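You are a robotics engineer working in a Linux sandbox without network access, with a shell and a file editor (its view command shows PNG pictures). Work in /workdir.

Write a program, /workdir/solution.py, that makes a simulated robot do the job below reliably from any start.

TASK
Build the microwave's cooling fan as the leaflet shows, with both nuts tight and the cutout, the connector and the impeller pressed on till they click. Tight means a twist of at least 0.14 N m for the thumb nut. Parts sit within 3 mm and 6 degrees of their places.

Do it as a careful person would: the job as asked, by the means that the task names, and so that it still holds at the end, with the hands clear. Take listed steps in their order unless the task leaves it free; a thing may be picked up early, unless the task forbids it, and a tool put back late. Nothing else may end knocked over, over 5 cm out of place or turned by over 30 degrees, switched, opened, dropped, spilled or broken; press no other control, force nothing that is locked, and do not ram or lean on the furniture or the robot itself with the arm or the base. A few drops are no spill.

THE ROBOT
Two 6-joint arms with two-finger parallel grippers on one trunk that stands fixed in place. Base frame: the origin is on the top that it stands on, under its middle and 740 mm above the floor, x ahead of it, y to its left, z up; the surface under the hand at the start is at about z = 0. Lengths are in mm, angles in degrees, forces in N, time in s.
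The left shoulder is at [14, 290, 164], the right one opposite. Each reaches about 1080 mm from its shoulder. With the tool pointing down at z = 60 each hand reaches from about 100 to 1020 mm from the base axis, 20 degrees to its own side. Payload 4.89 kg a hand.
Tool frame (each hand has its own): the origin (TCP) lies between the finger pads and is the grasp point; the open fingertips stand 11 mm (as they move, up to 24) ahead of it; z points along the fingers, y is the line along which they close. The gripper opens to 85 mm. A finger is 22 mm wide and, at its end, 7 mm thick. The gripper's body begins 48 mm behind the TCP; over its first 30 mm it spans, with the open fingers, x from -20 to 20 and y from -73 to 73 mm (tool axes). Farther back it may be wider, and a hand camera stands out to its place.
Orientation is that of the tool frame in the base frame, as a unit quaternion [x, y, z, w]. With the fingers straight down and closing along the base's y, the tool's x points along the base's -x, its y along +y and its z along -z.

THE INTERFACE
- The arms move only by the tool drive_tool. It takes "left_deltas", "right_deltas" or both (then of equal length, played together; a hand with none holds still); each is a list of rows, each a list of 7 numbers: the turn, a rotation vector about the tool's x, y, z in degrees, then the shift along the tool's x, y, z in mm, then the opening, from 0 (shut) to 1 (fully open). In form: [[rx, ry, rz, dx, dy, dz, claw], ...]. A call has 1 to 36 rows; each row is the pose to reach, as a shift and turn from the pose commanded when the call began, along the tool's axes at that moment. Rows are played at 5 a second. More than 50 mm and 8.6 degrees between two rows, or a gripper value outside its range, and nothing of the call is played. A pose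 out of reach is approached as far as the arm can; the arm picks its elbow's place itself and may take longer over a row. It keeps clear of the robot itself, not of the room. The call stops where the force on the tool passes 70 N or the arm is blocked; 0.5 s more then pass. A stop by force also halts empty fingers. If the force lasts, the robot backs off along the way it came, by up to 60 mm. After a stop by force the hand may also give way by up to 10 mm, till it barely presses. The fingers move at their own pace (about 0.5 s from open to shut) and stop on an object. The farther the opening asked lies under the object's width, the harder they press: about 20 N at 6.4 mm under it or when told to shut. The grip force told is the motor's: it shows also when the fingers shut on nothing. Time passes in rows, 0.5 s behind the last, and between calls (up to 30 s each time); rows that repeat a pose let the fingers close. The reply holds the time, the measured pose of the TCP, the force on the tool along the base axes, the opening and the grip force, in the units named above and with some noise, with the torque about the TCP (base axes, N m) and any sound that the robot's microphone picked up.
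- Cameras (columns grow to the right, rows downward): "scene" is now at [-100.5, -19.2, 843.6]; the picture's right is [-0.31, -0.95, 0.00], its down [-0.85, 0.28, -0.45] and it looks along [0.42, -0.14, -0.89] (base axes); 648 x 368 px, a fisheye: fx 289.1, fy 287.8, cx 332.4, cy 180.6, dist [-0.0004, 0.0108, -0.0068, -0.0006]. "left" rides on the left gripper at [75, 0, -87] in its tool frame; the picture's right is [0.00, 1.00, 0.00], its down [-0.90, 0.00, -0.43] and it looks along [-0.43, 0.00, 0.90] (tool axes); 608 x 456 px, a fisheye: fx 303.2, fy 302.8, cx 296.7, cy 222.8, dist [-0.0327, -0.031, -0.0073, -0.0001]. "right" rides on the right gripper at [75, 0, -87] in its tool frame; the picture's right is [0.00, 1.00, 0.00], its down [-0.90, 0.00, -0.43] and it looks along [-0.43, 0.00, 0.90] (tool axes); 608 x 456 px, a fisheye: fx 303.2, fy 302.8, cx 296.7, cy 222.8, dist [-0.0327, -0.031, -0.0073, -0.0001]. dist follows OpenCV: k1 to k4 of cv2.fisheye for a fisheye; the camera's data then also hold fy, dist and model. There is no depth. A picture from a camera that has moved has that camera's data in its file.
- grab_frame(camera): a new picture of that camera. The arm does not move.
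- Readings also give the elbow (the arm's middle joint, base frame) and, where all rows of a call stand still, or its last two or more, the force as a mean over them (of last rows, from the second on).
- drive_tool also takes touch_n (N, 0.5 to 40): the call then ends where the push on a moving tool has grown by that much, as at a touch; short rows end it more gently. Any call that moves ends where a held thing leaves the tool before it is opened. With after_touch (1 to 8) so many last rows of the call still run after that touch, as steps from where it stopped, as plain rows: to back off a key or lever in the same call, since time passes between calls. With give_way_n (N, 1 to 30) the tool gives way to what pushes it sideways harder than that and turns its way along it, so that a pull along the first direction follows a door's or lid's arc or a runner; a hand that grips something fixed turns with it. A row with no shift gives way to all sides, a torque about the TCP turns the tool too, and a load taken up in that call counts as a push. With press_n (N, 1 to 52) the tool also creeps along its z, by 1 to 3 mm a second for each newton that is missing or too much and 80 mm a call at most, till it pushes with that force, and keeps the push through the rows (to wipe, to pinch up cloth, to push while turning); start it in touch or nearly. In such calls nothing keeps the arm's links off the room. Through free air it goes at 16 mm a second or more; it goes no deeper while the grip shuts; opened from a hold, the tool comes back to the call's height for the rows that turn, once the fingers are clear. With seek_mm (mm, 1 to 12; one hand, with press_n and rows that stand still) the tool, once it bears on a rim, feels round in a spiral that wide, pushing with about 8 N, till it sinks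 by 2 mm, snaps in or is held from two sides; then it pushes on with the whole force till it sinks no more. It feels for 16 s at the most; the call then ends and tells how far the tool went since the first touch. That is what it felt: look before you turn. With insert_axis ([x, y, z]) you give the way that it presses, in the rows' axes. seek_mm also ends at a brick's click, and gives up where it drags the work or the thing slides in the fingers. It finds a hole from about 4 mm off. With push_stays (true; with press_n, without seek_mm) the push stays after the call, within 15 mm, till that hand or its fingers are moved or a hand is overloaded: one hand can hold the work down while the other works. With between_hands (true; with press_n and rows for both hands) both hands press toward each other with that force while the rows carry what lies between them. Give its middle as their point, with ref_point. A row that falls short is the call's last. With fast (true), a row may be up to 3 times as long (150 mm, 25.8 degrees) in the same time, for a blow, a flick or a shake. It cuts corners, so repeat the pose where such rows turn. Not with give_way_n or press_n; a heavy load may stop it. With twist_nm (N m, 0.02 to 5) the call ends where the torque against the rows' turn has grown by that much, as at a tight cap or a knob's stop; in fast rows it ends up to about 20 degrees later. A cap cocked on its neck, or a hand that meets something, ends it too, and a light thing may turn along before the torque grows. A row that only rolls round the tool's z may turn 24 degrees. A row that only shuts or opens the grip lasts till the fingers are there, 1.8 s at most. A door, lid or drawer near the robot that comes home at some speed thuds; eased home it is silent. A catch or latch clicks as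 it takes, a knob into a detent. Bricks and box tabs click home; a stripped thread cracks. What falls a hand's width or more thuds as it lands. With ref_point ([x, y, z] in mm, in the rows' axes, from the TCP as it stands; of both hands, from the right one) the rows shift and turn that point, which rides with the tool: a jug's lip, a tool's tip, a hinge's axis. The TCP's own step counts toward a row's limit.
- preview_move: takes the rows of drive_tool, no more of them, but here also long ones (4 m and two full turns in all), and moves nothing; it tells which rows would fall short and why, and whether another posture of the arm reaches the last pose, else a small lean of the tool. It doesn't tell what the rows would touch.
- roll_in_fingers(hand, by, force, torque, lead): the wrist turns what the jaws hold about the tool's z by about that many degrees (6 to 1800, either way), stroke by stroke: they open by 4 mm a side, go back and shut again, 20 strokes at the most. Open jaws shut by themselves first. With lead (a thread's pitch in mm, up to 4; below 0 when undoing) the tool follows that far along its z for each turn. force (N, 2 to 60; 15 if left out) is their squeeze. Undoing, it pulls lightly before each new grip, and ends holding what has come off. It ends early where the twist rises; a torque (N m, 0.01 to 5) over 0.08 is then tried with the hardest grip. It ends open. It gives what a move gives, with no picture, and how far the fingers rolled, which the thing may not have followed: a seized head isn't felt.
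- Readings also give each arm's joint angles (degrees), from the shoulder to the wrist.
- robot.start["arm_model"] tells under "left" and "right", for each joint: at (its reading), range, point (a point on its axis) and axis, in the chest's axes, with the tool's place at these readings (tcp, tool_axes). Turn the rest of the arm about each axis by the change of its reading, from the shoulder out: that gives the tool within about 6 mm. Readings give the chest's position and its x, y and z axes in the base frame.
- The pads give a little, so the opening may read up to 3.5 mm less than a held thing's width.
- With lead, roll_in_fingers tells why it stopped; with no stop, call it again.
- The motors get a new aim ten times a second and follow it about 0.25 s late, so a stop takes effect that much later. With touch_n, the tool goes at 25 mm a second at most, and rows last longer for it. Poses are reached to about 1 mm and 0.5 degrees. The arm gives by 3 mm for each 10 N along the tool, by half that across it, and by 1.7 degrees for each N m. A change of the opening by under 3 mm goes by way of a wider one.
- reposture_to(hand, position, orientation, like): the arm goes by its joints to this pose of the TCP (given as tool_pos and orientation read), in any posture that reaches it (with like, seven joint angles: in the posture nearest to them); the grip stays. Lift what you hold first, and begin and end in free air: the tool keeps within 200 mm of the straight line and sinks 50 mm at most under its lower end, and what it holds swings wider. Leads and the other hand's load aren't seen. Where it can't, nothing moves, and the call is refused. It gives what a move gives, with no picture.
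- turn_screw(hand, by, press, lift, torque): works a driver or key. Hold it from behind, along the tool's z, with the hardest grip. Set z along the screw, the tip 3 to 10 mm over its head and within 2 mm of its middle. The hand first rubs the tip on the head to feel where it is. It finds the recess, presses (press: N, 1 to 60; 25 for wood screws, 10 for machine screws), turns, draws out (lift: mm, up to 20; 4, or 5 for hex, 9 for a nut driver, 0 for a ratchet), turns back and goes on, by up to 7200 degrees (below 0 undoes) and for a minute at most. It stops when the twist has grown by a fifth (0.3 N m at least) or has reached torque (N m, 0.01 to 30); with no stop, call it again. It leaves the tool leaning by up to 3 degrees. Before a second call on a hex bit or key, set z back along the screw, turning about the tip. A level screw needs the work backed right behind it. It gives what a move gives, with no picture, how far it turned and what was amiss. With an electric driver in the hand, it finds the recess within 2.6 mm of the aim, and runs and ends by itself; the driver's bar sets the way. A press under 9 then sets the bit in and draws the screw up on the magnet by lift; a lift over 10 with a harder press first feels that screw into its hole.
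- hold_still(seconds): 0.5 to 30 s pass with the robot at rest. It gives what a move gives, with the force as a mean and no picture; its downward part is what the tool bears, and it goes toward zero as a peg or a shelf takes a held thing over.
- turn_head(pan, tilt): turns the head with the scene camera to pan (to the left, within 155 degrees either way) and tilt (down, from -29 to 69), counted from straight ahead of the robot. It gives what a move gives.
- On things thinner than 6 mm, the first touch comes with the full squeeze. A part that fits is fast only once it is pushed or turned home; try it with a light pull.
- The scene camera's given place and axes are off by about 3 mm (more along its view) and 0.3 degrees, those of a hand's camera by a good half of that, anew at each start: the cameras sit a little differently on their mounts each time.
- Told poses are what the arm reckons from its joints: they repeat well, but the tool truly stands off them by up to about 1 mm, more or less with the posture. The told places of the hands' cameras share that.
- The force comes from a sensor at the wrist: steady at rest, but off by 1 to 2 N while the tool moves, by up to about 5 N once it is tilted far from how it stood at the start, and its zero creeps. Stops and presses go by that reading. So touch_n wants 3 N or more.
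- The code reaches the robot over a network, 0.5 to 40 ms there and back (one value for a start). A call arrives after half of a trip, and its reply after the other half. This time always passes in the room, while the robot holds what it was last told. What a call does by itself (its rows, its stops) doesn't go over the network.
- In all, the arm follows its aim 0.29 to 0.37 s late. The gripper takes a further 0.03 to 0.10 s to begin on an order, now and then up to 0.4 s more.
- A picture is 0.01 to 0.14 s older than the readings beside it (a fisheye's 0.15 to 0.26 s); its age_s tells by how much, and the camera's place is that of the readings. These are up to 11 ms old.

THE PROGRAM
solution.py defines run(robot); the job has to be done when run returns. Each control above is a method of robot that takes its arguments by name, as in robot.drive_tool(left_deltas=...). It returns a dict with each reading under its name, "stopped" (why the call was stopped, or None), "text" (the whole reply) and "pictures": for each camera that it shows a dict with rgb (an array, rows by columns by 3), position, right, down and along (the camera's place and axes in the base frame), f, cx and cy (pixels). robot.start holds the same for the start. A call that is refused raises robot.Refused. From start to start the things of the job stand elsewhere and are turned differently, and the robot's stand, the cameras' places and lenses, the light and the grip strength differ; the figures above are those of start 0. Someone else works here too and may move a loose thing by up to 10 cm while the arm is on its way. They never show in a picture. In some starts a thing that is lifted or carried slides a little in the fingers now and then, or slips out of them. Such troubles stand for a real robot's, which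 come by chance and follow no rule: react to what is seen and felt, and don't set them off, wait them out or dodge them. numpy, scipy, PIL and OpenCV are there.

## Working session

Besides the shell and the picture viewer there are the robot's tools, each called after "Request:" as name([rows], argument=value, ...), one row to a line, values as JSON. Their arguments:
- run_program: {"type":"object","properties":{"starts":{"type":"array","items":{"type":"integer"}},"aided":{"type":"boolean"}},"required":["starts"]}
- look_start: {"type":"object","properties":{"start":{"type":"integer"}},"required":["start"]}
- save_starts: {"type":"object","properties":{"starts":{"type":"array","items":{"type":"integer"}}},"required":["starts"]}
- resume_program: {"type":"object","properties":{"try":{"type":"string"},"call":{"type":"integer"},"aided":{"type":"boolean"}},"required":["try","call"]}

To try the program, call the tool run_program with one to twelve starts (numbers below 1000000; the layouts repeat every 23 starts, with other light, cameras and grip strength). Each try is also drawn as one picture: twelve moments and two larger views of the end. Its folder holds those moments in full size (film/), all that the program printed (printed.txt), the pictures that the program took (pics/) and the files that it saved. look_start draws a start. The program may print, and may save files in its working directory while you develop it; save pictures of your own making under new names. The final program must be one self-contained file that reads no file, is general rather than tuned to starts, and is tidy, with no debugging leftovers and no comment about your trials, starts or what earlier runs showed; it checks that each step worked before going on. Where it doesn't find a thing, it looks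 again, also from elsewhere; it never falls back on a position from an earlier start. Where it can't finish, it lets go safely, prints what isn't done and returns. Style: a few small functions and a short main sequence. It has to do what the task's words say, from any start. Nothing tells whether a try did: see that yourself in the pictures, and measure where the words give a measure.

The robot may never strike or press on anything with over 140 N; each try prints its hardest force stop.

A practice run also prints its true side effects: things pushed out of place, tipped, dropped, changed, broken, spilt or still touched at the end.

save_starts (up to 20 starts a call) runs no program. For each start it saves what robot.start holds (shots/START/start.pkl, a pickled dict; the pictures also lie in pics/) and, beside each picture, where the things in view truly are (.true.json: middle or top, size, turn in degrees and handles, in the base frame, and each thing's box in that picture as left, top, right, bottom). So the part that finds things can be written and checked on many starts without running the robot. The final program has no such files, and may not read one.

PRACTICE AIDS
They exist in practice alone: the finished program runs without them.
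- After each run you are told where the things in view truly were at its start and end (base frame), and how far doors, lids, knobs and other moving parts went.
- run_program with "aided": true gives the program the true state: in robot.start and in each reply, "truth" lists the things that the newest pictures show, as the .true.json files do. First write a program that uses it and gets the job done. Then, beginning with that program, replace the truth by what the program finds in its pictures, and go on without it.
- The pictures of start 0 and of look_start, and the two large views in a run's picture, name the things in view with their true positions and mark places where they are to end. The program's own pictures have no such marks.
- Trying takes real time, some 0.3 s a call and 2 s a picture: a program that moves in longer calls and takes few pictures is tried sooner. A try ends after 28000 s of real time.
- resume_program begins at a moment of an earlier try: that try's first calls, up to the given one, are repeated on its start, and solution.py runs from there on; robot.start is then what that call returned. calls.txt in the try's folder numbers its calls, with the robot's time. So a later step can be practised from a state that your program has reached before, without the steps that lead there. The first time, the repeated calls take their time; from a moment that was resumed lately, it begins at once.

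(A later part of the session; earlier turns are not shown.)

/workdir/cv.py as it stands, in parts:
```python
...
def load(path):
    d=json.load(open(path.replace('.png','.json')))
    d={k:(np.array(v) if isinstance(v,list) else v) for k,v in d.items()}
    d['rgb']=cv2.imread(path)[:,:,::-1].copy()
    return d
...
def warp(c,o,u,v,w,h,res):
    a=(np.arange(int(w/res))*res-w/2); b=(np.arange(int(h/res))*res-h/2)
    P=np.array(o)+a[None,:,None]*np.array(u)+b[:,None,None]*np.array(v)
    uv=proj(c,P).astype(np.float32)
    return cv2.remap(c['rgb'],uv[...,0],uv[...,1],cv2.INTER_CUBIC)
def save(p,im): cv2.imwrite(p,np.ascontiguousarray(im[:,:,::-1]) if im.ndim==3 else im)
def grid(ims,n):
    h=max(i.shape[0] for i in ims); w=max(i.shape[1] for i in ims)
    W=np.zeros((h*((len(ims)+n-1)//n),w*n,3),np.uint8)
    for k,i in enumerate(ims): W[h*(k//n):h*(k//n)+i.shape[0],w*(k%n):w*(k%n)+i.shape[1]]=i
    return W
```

Request:
run_program(starts=[3])

```text
start 3: the program ran to its end; ended at 184 s after 117 calls; force stops 0; side effects: none; picture: runs/005_start3/film.png
truly, at the start (base frame, mm): stator middle [306.0, 209.0, 19.0], turned 137.0 degrees; rotor middle [419.0, 119.0, 48.0], turned 169.0 degrees; bearing bridge middle [113.0, 284.0, 4.0], turned 85.0 degrees; bearing bridge middle [182.0, 244.0, 4.0], turned 127.0 degrees; bronze bush middle [534.0, 268.0, 6.0], turned -70.0 degrees; nylon spacer middle [146.0, 5.0, 6.0], turned -89.0 degrees; nylon spacer middle [406.0, -20.0, 6.0], turned 9.0 degrees; nylon spacer middle [207.0, 63.0, 6.0], turned -19.0 degrees; nylon spacer middle [406.0, 237.0, 6.0], turned -143.0 degrees; fan shroud middle [190.0, -587.0, 52.0], turned 83.0 degrees; thumb nut middle [273.0, -269.0, 8.0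], turned 63.0 degrees; thermal cutout middle [139.0, -302.0, 9.0], turned -1.0 degrees; motor connector middle [415.0, -162.0, 9.0], turned -102.0 degrees; impeller middle [441.0, -449.0, 20.0], turned 10.0 degrees; motor rest middle [392.0, 102.0, 13.0], turned -88.0 degrees; leaflet middle [609.0, -116.0, 133.0], turned -90.0 degrees
truly, at the end (base frame, mm): stator middle [306.0, 209.0, 19.0], turned 137.0 degrees; rotor middle [419.0, 119.0, 48.0], turned 169.0 degrees; bearing bridge middle [113.0, 284.0, 4.0], turned 85.0 degrees; bronze bush middle [77.0, 47.0, 6.0], turned -138.0 degrees; bearing bridge middle [182.0, 244.0, 4.0], turned 127.0 degrees; nylon spacer middle [146.0, 5.0, 6.0], turned -89.0 degrees; nylon spacer middle [406.0, -20.0, 6.0], turned 9.0 degrees; nylon spacer middle [207.0, 63.0, 6.0], turned -19.0 degrees; fan shroud middle [190.0, -587.0, 52.0], turned 83.0 degrees; thumb nut middle [77.0, -312.0, 8.0], turned 37.0 degrees; thumb nut middle [223.0, -260.0, 8.0], turned 63.0 degrees; thermal cutout middle [139.0, -302.0, 9.0], turned -1.0 degrees; motor connector middle [415.0, -162.0, 9.0], turned -102.0 degrees; impeller middle [441.0, -449.0, 20.0], turned 10.0 degrees; motor lead middle [416.0, -216.0, 7.0]; peg stand middle [325.0, -395.0, 11.0], turned -90.0 degrees
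 -6.9, 0.0, 131.7, 124.7, 90.1, 90.8]
24 fixR 0 0 [ 0.   0.3 -0.3] [30.7, -6.9, 0.0, 131.8, 125.0, 90.1, 30.5]
25 fixR 60 0 [ 0.   0.4 -0.5] [30.6, -7.0, 0.0, 131.9, 125.0, 89.9, -29.4]
26 fixR 120 0 [-0.2 -0.3 -0.8] [30.8, -7.0, 0.0, 132.0, 125.2, 90.2, -89.1]
   >> right hand out of reach, approached as far as the arm can: row 12 (row 12: the arm would meet the other arm; short by 24.0 mm and 2.0 degrees)
27 bridge 90 0 [ 0.  -1.  -0.6] [68.2, 35.3, 0.0, 90.9, 125.9, 90.1, -21.8]
28 bridge 40 0 [-0.1 -1.  -0.7] [68.1, 35.3, 0.0, 90.9, 125.8, 89.9, 28.3]
   >> right hand out of reach, approached as far as the arm can: row 1 (row 1: the arm would meet the other arm; short by 0.0 mm and 7.0 degrees)
29 bridge 90 -25 [-0.1 -4.6 -2.1] [68.1, 35.3, 0.0, 90.9, 125.8, 89.9, 28.2]
   >> right hand out of reach, approached as far as the arm can: row 1 (row 1: the arm would meet the other arm; short by 31.0 mm and 0.0 degrees)
30 conn -90 0 [1.  0.3 0.1] [18.2, 8.1, 0.0, 130.6, 138.6, 89.9, 107.9]
31 conn 0 0 [0.8 0.3 0.6] [18.1, 8.0, 0.0, 130.7, 138.9, 89.7, 17.9]
32 conn 90 0 [1.  0.3 0.3] [18.2, 8.1, 0.0, 130.5, 138.6, 89.9, -71.9]
33 nut -90 0 [0.9 0.  0. ] [4.4, -21.9, 0.0, 155.7, 133.9, 90.0, 94.4]
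   >> right hand out of reach, approached as far as the arm can: row 3 (row 3: the arm would meet the robot's body; short by 1.0 mm and 6.0 degrees)
34 nut -90 -25 [ 1.   1.7 -0.8] [-10.7, -30.2, 0.0, 159.1, 126.8, 77.6, 79.0]
35 imp 0 0 [ 0.   0.7 -1.4] [-24.7, -3.8, 0.0, 136.7, 132.6, 90.1, -24.8]
36 imp 0 -25 [-0.2  0.7 -1.3] [-18.7, 11.8, 0.0, 116.9, 104.5, 97.9, -17.1]
37 imp -60 45 [ 0.   0.5 -0.9] [2.0, 13.6, 0.0, 152.2, 190.8, 128.6, 52.8]
38 shroud -90 0 [ 1.4 -0.1 -0.4] [-78.7, -39.9, 0.0, 142.3, 102.4, 90.3, 11.1]
39 shroud -150 0 [ 1.4 -0.3  0. ] [-78.8, -39.7, 0.0, 142.1, 102.1, 90.2, 70.9]
40 shroud -210 0 [ 1.2 -0.3 -0.2] [-78.7, -39.6, 0.0, 142.1, 102.2, 90.4, 131.2]
   >> left hand out of reach, approached as far as the arm can: row 9 (row 9: the arm would meet the other arm; short by 20.0 mm and 2.0 degrees)
   >> left hand out of reach, approached as far as the arm can: row 1 (row 1: the arm would meet the other arm; short by 29.0 mm and 2.0 degrees)
41 cut -90 0 [145.5 100.5 140.2] [58.1, 23.3, 0.0, 85.1, 108.5, 89.9, -16.2]
   >> left hand out of reach, approached as far as the arm can: row 1 (row 1: the arm would meet the other arm; short by 28.0 mm and 7.0 degrees)
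42 cut -130 0 [145.5 100.6 140.3] [58.1, 23.3, 0.0, 85.1, 108.5, 89.9, -16.2]
```

```bash
cd /workdir; python3 -c "
from cv import *
import pickle
log=pickle.load(open('runs/005_start3/log.pkl','rb'))
def f(i,P,w,s=480):
    c=log[i][4]; P=np.array(P,float); d=P-c['position']; n=d/np.linalg.norm(d); u=-c['right']+n*(c['right']@n); u/=np.linalg.norm(u); v=np.cross(n,u)
    im=warp(c,P,u,v,w,w,w/s); cv2.putText(im,str(i),(5,20),0,.6,(255,255,0)); return im
S=[306,209,19]
save('v/a.png',grid([f(i,S,115) for i in range(8,14)]+[f(i,[419,119,48],90) for i in (14,15,16)]+[f(18,[207,63,6],30),f(20,[534,268,6],30),f(21,[534,268,6],30)],4))
save('v/b.png',grid([f(i,[182,244,4],90) for i in (27,28)]+[f(i,[415,-162,9],45) for i in (30,31,32)]+[f(33,[223,-260,8],40)]+[f(i,[441,-449,20],130) for i in (35,36,37)]+[f(i,[190,-587,70],190) for i in (38,39,40)],4))
"
```

```text
(no output)
```

View /workdir/v/a.png

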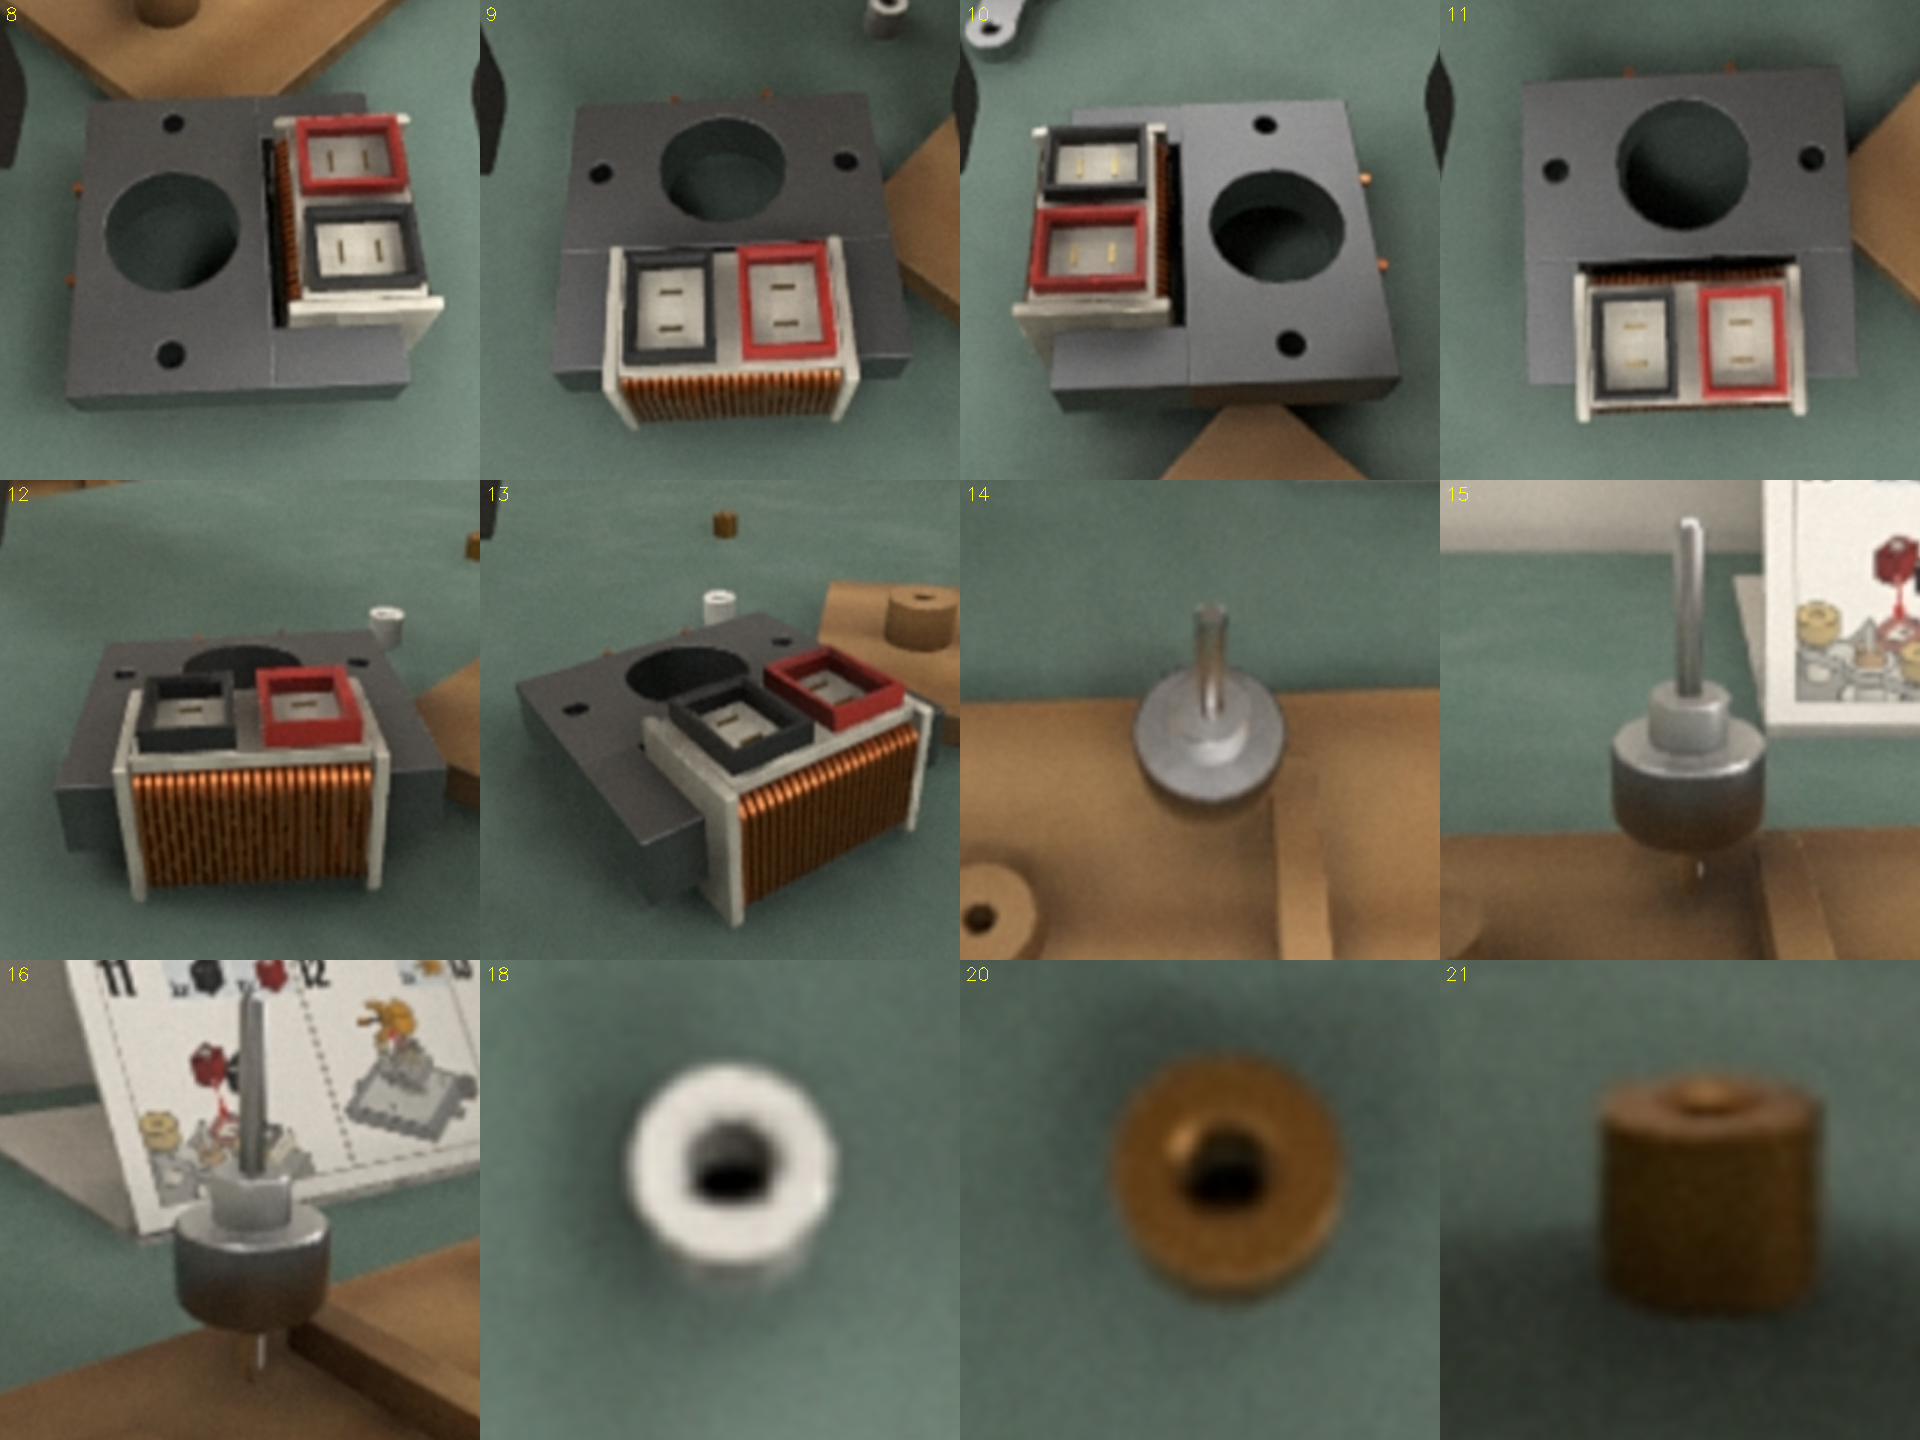

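View /workdir/v/b.png

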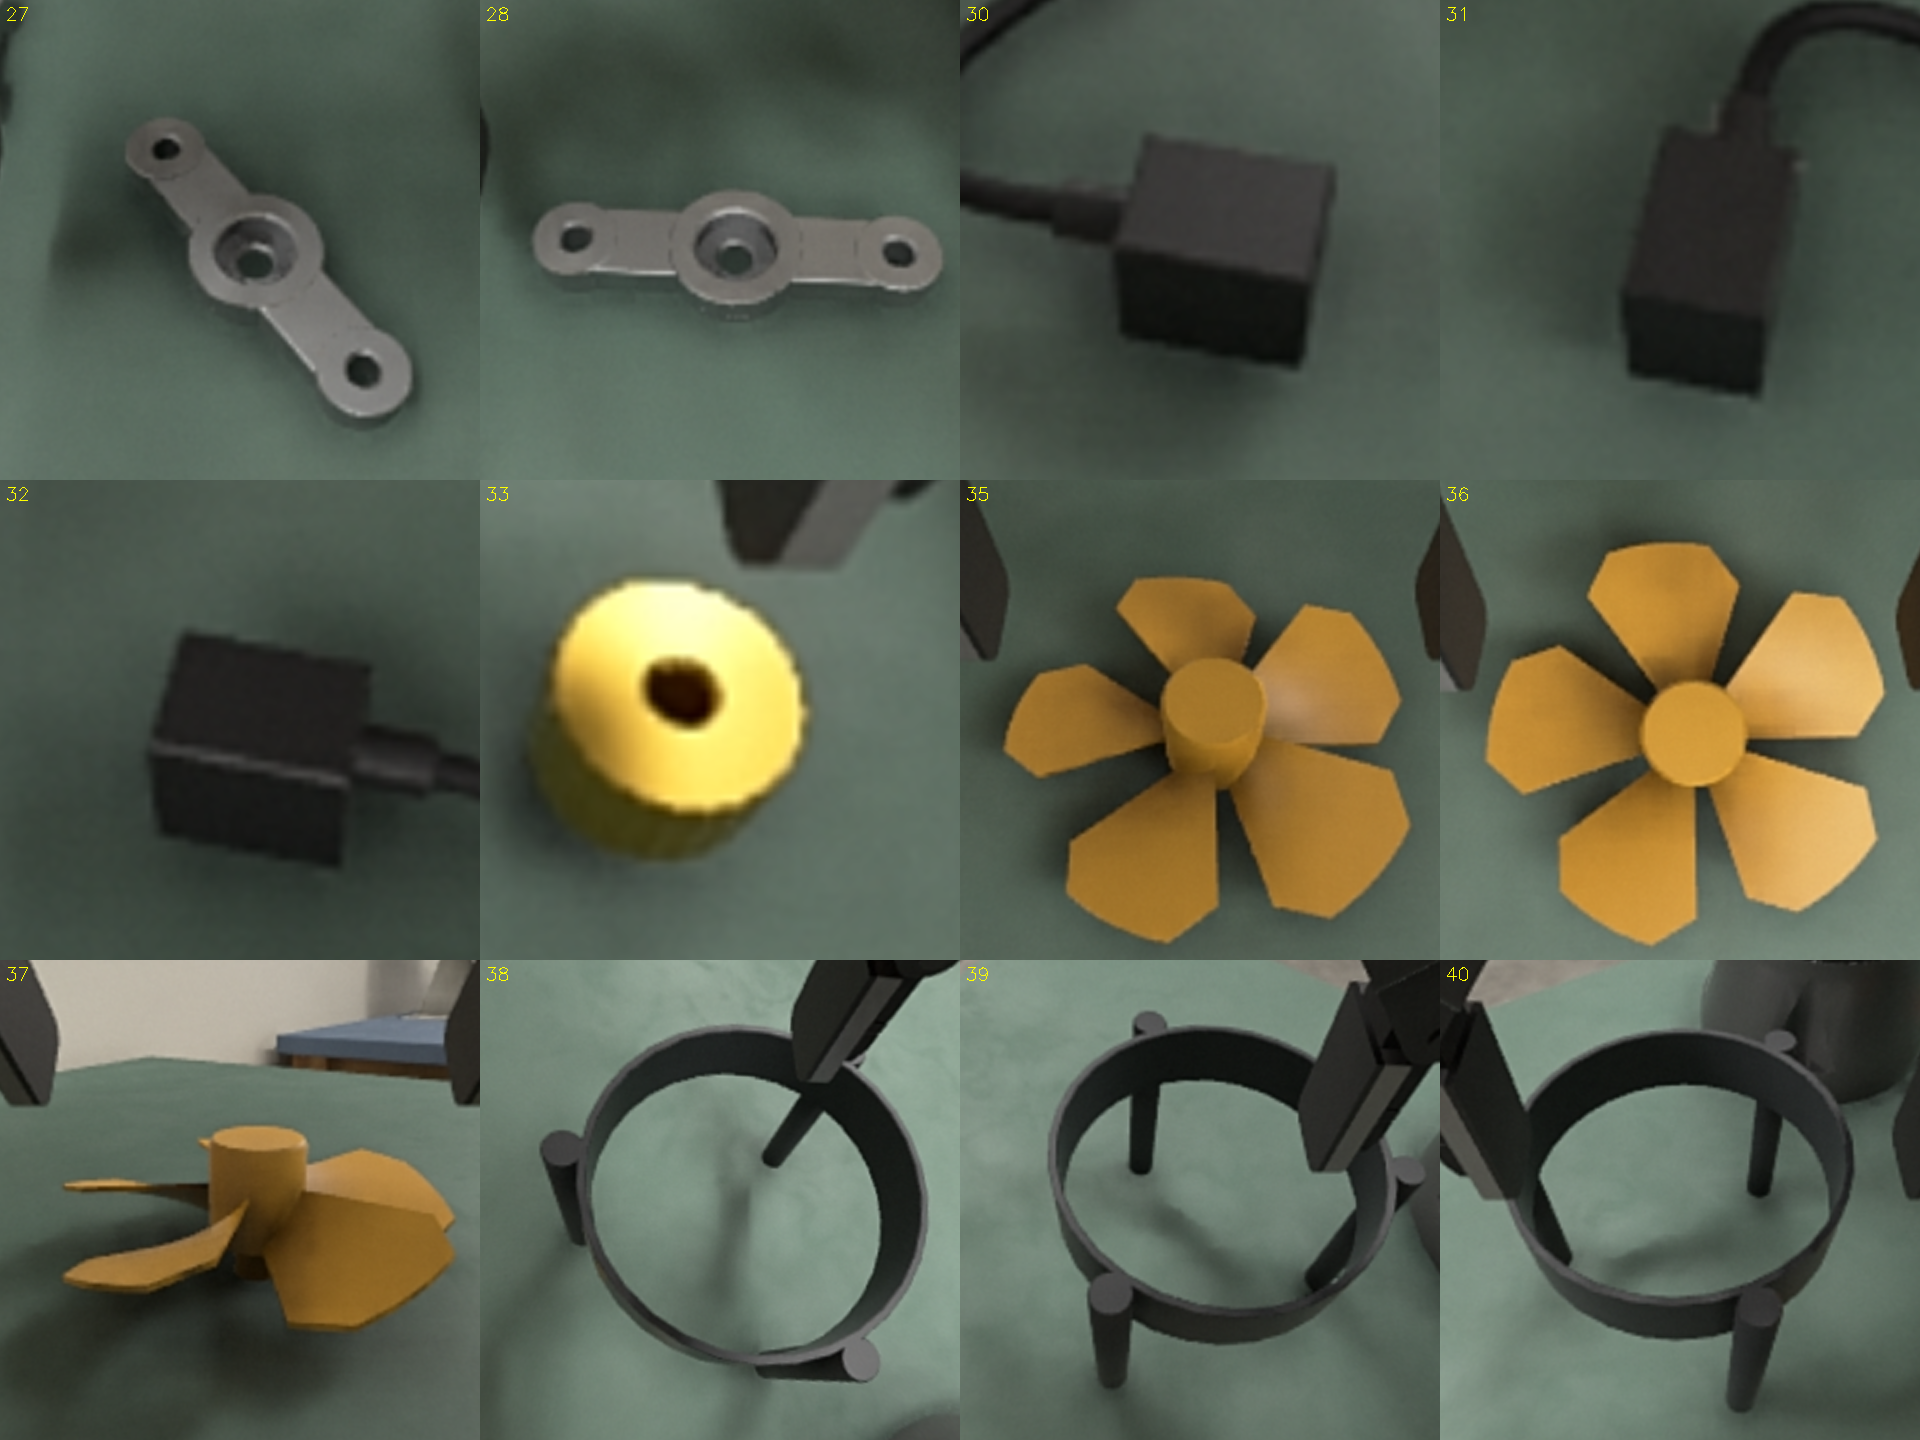

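```bash
cd /workdir
cat >> cv.py <<'E'
def ortho(c,x,y,z,w,s=600,yaw=0,step=10):
    a=np.radians(yaw); ex=np.array([np.cos(a),np.sin(a),0]); ey=np.array([-np.sin(a),np.cos(a),0])
    im=warp(c,[x,y,z],-ey,-ex,w,w,w/s).copy()
    if step:
        for k in range(-int(w/2/step),int(w/2/step)+1):
            q=int(round(s/2+k*step*s/w)); col=(255,255,0) if k else (255,0,0)
            for j in range(-int(w/2/step),int(w/2/step)+1):
                r=int(round(s/2+j*step*s/w))
                if 0<=q<im.shape[0] and 0<=r<im.shape[1]: cv2.circle(im,(q,r),1,col if j else (255,0,0),-1)
    return im
E
python3 -c "
from cv import *
import pickle
log=pickle.load(open('runs/005_start3/log.pkl','rb'))
save('v/a.png',grid([ortho(log[i][4],310,-116,17,250,900) for i in (2,4)],2))
"
```

```text
(no output)
```

View /workdir/v/a.png

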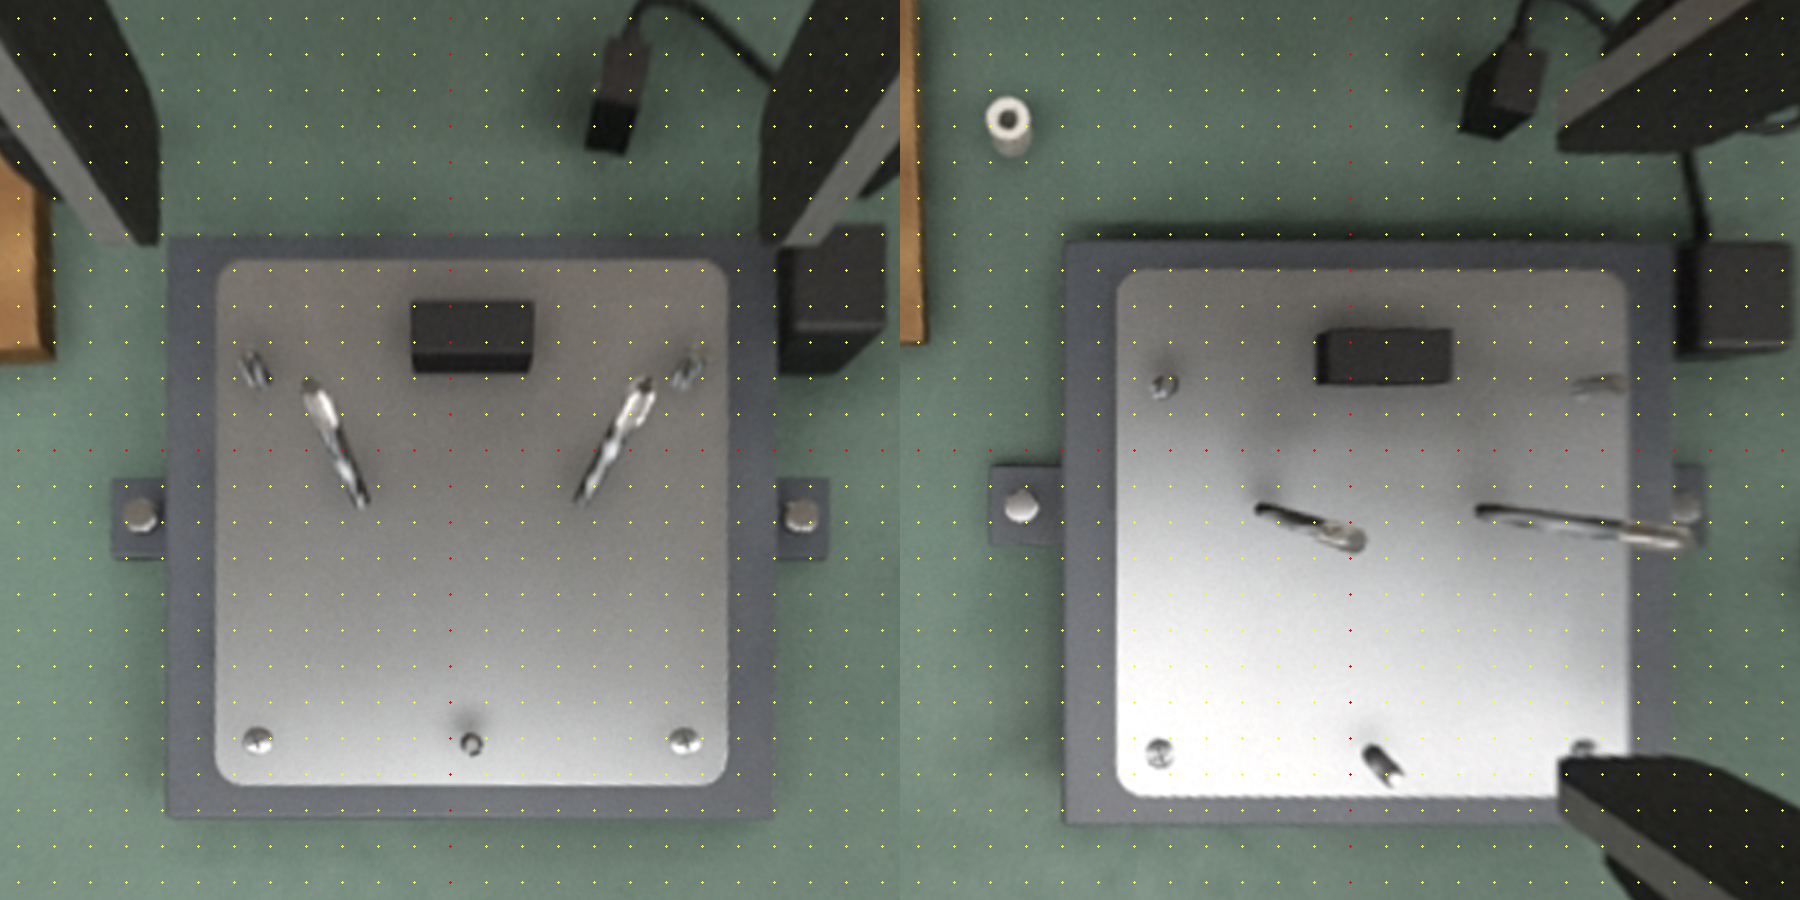

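```bash
cd /workdir; mkdir -p src; cat > src/a_geom.py <<'E'
"""Builds the microwave's cooling fan with two arms, guided by the hand cameras and by touch."""
import cv2
import numpy as np
from scipy import ndimage
from scipy.spatial.transform import Rotation

# ---------------------------------------------------------------- poses (4 x 4 matrices, mm and degrees)


def pose(at=(0, 0, 0), yaw=0.0, turn=None):
    """The pose at a point, turned about z by yaw, or by the rotation vector turn."""
    T = np.eye(4)
    T[:3, :3] = Rotation.from_rotvec((0, 0, yaw) if turn is None else turn, degrees=True).as_matrix()
    T[:3, 3] = at
    return T


DOWN = pose(turn=(0, 180, 0))
inv = np.linalg.inv
norm = np.linalg.norm


def apply(T, points):
    return np.asarray(points, float) @ T[:3, :3].T + T[:3, 3]


def shifted(T, x=0.0, y=0.0, z=0.0):
    return pose((x, y, z)) @ T


def turn_of(T):
    return Rotation.from_matrix(T[:3, :3]).as_rotvec(degrees=True)


def yaw_of(T):
    return np.degrees(np.arctan2(-T[0, 1], T[1, 1]))


def tilt_of(T):
    return np.degrees(np.arccos(np.clip(T[2, 2], -1, 1)))


def wrap(angle, period=360):
    return (angle + period / 2) % period - period / 2


def unit(angle):
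    return np.stack([np.cos(np.radians(angle)), np.sin(np.radians(angle)), 0 * np.asarray(angle)], -1)


E
cat > src/b_edges.py <<'E'
# ---------------------------------------------------------------- shapes and their fit to pictures


class Shape:
    """A thing made of upright tubes (x, y, inner radius, outer radius, z0, z1), boxes
    (x0, x1, y0, y1, z0, z1) and further lines, with points along its edges."""

    def __init__(self, tubes=(), boxes=(), lines=(), step=1.5):
        self.tubes, self.boxes, self.step = tubes, boxes, step
        lines = list(lines)
        for x, y, inner, outer, z0, z1 in tubes:
            lines += [circle(x, y, outer, z0), circle(x, y, outer, z1)] + [circle(x, y, inner, z1)] * (inner > 0)
        for x0, x1, y0, y1, z0, z1 in boxes:
            lines += [oblong(x0, x1, y0, y1, z) for z in (z0, z1)]
            lines += [[(x, y, z0), (x, y, z1)] for x in (x0, x1) for y in (y0, y1)]
        self.points, self.tangents = self.sample(lines)
        self.size = norm(np.ptp(self.points, axis=0))

    def sample(self, lines):
        points, tangents = [np.zeros((0, 3))], [np.zeros((0, 3))]
        for line in map(np.array, lines):
            run = np.r_[0, np.cumsum(norm(np.diff(line, axis=0), axis=1))]
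            count = max(int(run[-1] / self.step + 0.37), 1)
            at = (np.arange(count) + 0.5) * run[-1] / count
            a, b = (np.stack([np.interp(at + d, run, c) for c in line.T], 1) for d in (-0.05, 0.05))
            points.append((a + b) / 2)
            tangents.append((b - a) * 10)
        return np.vstack(points), np.vstack(tangents)

    def holds(self, points, margin=-0.25):
        """Which points lie within the shape, grown by the margin."""
        x, y, z = np.moveaxis(points, -1, 0)
        hit = np.zeros(x.shape, bool)
        for cx, cy, inner, outer, z0, z1 in self.tubes:
            r = np.hypot(x - cx, y - cy)
            hit |= (r < outer + margin) & (r > inner - margin - (inner == 0)) & (z > z0 - margin) & (z < z1 + margin)
        for x0, x1, y0, y1, z0, z1 in self.boxes:
            hit |= ((x > x0 - margin) & (x < x1 + margin) & (y > y0 - margin) & (y < y1 + margin)
                    & (z > z0 - margin) & (z < z1 + margin))
        return hit

    def hides(self, points, eye):
        """Which points the shape hides from the eye."""
        way = eye - points
        way /= norm(way, axis=1, keepdims=True)
        return self.holds(points[:, None] + way[:, None] * (np.linspace(0, 1, 48) ** 2 * self.size)[:, None]).any(1)

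    def edges(self, eye):
        """Points and tangents of all edges, with the tubes' outlines as the eye sees them."""
        lines = []
        for x, y, _, r, z0, z1 in self.tubes:
            toward = np.degrees(np.arctan2(eye[1] - y, eye[0] - x))
            spread = np.degrees(np.arccos(min(r / (np.hypot(eye[0] - x, eye[1] - y) + 1e-6), 1)))
            lines += [[r * unit(toward + s) + (x, y, z) for z in (z0, z1)] for s in (spread, -spread)]
        points, tangents = self.sample(lines)
        return np.vstack([self.points, points]), np.vstack([self.tangents, tangents])


def circle(x, y, r, z, start=0, end=360):
    return r * unit(np.linspace(start, end, 73)) + (x, y, z)


def oblong(x0, x1, y0, y1, z):
    return [(x0, y0, z), (x1, y0, z), (x1, y1, z), (x0, y1, z), (x0, y0, z)]


E
cat > eng0.py <<'E'
exec(open('/workdir/src/a_geom.py').read()); exec(open('/workdir/src/b_edges.py').read())
import pickle
class View:
    def __init__(s,pic,hand):
        s.pic=pic; s.hand=hand; s.img=cv2.GaussianBlur(pic['rgb'].astype(np.float32),(0,0),0.6)
        s.told=np.eye(4); s.told[:3,:3]=Rotation.from_matrix(np.stack([pic['right'],pic['down'],pic['along']],1)).as_matrix(); s.told[:3,3]=pic['position']
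    def pix(s,P,df=0,dc=(0,0)):
        c=s.pic; x,y,z=np.moveaxis(P,-1,0); r=np.hypot(x,y)+1e-9; th=np.arctan2(r,z); k=c['dist']; t2=th*th
        td=th*(1+t2*(k[0]+t2*(k[1]+t2*(k[2]+t2*k[3]))))*(1+df/300)
        return np.stack([c['cx']+dc[0]+c['f']*td*x/r,c['cy']+dc[1]+c['fy']*td*y/r],-1)
def seek(img,uv,n,reach):
    s=np.arange(-reach-1,reach+1.01,0.5); t=n[:,::-1]*(1,-1)
    prof=0
    for d in (-1,0,1):
        q=(uv[:,None]+s[None,:,None]*n[:,None]+d*t[:,None]).astype(np.float32)
        prof=prof+cv2.remap(img,q[...,0],q[...,1],cv2.INTER_CUBIC)/3
    g=norm(prof[:,2:]-prof[:,:-2],axis=2); s=s[1:-1]
    mid=g[:,1:-1]; peak=(mid>=g[:,:-2])&(mid>g[:,2:])
    sc=peak*np.sqrt(mid)*np.exp(-(s[1:-1]/reach)**2)
    i=sc.argmax(1); r=np.arange(len(i)); a,b,c=g[r,i],g[r,i+1],g[r,i+2]
    off=s[i+1]+0.25*(a-c)/np.minimum(a-2*b+c,-1e-6)
    w=(sc.max(1)>0)*b**2/(b**2+8**2)
    return np.where(w>0,off,0),w
def fingermask(uv):
    u,v=uv.T; return (np.hypot(u-296.7,v-222.8)<285)&(v>3)&(v<400)&~((v>262)&(abs(u-300)>92))
def gfit(views,build,x0,sig,reaches=(8,6,4,3,2,2,1.5,1.5,1.5),show=None,mask=fingermask):
    """build(x,view)->(shape,T part->world, cal 4x4, df, dc)"""
    names=list(x0); x=np.array([x0[k] for k in names],float); xs=x.copy(); sg=np.array([sig.get(k,0) for k in names],float); free=np.where(sg>0)[0]
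    def pts(x,v):
        sh,T,cal,df,dc=build(dict(zip(names,x)),v); M=inv(v.told@cal)@T; eye=inv(M)[:3,3]; P,Tn=sh.edges(eye)
        return sh,eye,P,v.pix(apply(M,P),df,dc),v.pix(apply(M,P+Tn*.1),df,dc)
    for reach in reaches:
        A=[];b=[];W=[];info=[]
        for v in views:
            sh,eye,P,uv,u2=pts(x,v); t=u2-uv; L=norm(t,axis=1)
            ok=~sh.hides(P,eye)&mask(uv)&(L>0.03); n=(t/L[:,None])[:,::-1]*(1,-1)
            off,w=seek(v.img,uv[ok],n[ok],reach)
            J=[]
            for i in free:
                y=x.copy(); y[i]+=1e-4; u=pts(y,v)[3]
                J.append(((u-uv)*n).sum(1)[ok]/1e-4 if len(u)==len(uv) else 0*off)
            A.append(np.array(J).T); b.append(off); W.append(w); info.append((uv[ok],n[ok],off,w))
        A=np.vstack(A); b=np.concatenate(b); W=np.concatenate(W); d=np.zeros(len(free))
        for _ in range(5):
            w=W/(1+((b-A@d)/(reach*.3))**2)**2
            H=A.T@(A*w[:,None])+np.diag(1/sg[free]**2); d=np.linalg.solve(H,A.T@(w*b)+(xs-x)[free]/sg[free]**2)
        x[free]+=d
    sd=np.sqrt(np.diag(inv(H)))
    print('n',len(b),'inl %.2f'%np.mean(W*(abs(b)<1)),'mad %.2f'%np.median(abs(b[W>.5])),' '.join(f'{names[i]}={x[i]:.2f}({s:.2f})' for i,s in zip(free,sd)))
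    if show:
        ims=[]
        for v,(uv,n,off,w) in zip(views,info):
            lo=uv.min(0)-8; sz=(uv.max(0)+8-lo).max(); S=show[1]; k=S/sz
            im=cv2.warpAffine(v.pic['rgb'],np.array([[k,0,-lo[0]*k],[0,k,-lo[1]*k]]),(S,S),flags=cv2.INTER_CUBIC)
            for p,o,ww in zip(uv,off,w): cv2.circle(im,tuple(((p-lo)*k*8).astype(int).tolist()),8,(0,255,255) if ww>.4 and abs(o)<.7 else (255,0,255),-1,shift=3)
            ims.append(im[::-1,::-1])
        import cv; cv.save('/workdir/v/'+show[0],cv.grid(ims,show[2]))
    return dict(zip(names,x))
def six(d,p): return pose([d[p+k] for k in 'xyz'],turn=[d[p+'r'+k] for k in 'xyz'])
E
cat > m1.py <<'E'
from eng0 import *
log=pickle.load(open('runs/005_start3/log.pkl','rb'))
V=[View(l[4],l[1]) for l in log]
import functools
@functools.lru_cache(200)
def shp(bx,by,bz,px,py,pz,pr,kx0,kx1,ky,kz,sy,sr,sz,gR,gr,gz,gx,gy,ox,sx):
    plate=np.vstack([circle(ox+a*(px-pr),b*(py-pr),pr,pz,s,s+90) for a,b,s in((1,1,0),(-1,1,90),(-1,-1,180),(1,-1,270))]); plate=np.vstack([plate,plate[:1]])
    return Shape(tubes=[(sx,s*sy,0,sr,pz,sz) for s in(1,-1)]+[(-gR,0,0,gr,pz,gz),(gx,gy,0,gr,pz,gz),(gx,-gy,0,gr,pz,gz)],boxes=[(-bx,bx,-by,by,0,bz),(kx0,kx1,-ky,ky,pz,kz)],lines=[plate],step=3)
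S=dict(bx=80,by=84,bz=15,px=72,py=70,pz=17,pr=7,kx0=37,kx1=50,ky=16,kz=27,sy=30,sr=2.2,sz=82,gR=66,gr=2.5,gz=28,gx=33,gy=57,ox=0,sx=0)
def build(d,v):
    h=v.hand[0]
    return shp(*[d[k] for k in S]),pose((d['x']+d['dx']*(h=='r'),d['y']+d['dy']*(h=='r'),d['z']+d['dz']*(h=='r')),d['yaw']),six(d,h),d['df'],(d['dcx'],d['dcy'])
x=dict(S,x=292,y=-123,z=0,yaw=0,dx=0,dy=0,dz=0,df=0,dcx=0,dcy=0); cal={h+k:0 for h in 'lr' for k in('x','y','z','rx','ry','rz')}; x.update(cal)
sg={k:3 for k in S}; sg.update(x=5,y=5,yaw=3); sg.update({k:(.3 if len(k)==3 else 2) for k in cal})
vs=[V[i] for i in list(range(8))+list(range(22,27))]
y=gfit(vs,build,x,sg,reaches=(8,6,5,4,3,3,2,2))
y.update({k:0 for k in('z',)}); sg.update(dx=1,dy=1,dz=1,df=2,dcx=2,dcy=2)
y=gfit(vs,build,y,sg,reaches=(3,2,2,1.5,1.5),show=('a.png',480,4))
pickle.dump(y,open('m1.pkl','wb'))
E
time python3 m1.py
```

```text
n 7507 inl 0.69 mad 0.36 bx=75.58(0.21) by=83.12(0.24) bz=17.72(0.21) px=71.22(0.19) py=69.22(0.18) pz=19.48(0.18) pr=8.16(0.24) kx0=36.00(0.12) kx1=49.69(0.16) ky=15.66(0.08) kz=29.99(0.22) sy=30.06(0.09) sr=1.48(0.03) sz=81.87(0.24) gR=64.85(0.21) gr=2.17(0.05) gz=31.64(0.29) gx=34.73(0.15) gy=56.69(0.18) ox=-3.90(0.05) sx=1.15(0.06) x=293.05(0.06) y=-120.50(0.03) yaw=-0.12(0.05) lx=0.05(0.13) ly=-1.40(0.17) lz=2.24(0.39) lrx=-0.21(0.04) lry=0.33(0.04) lrz=0.10(0.04) rx=1.51(0.17) ry=0.56(0.29) rz=0.41(0.41) rrx=-0.43(0.07) rry=0.27(0.05) rrz=0.12(0.05)
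n 7518 inl 0.72 mad 0.25 bx=75.61(0.23) by=83.21(0.26) bz=17.65(0.22) px=71.25(0.21) py=69.32(0.20) pz=19.43(0.19) pr=8.25(0.23) kx0=35.95(0.13) kx1=49.57(0.17) ky=15.60(0.08) kz=30.14(0.23) sy=30.12(0.10) sr=1.37(0.03) sz=81.64(0.28) gR=64.92(0.22) gr=2.02(0.06) gz=32.80(0.32) gx=35.18(0.16) gy=56.27(0.19) ox=-3.95(0.05) sx=0.99(0.06) x=293.01(0.07) y=-120.33(0.03) yaw=-0.05(0.05) dx=0.23(0.04) dy=-0.69(0.04) dz=-0.03(0.90) df=0.38(0.52) dcx=0.15(0.64) dcy=-0.18(0.73) lx=0.19(0.14) ly=-1.48(0.21) lz=1.84(0.45) lrx=-0.18(0.12) lry=0.34(0.12) lrz=0.09(0.04) rx=1.63(0.19) ry=0.72(0.49) rz=0.16(0.90) rrx=-0.40(0.13) rry=0.27(0.13) rrz=-0.10(0.06)
real	0m5.998s
user	0m7.195s
sys	0m0.308s
```

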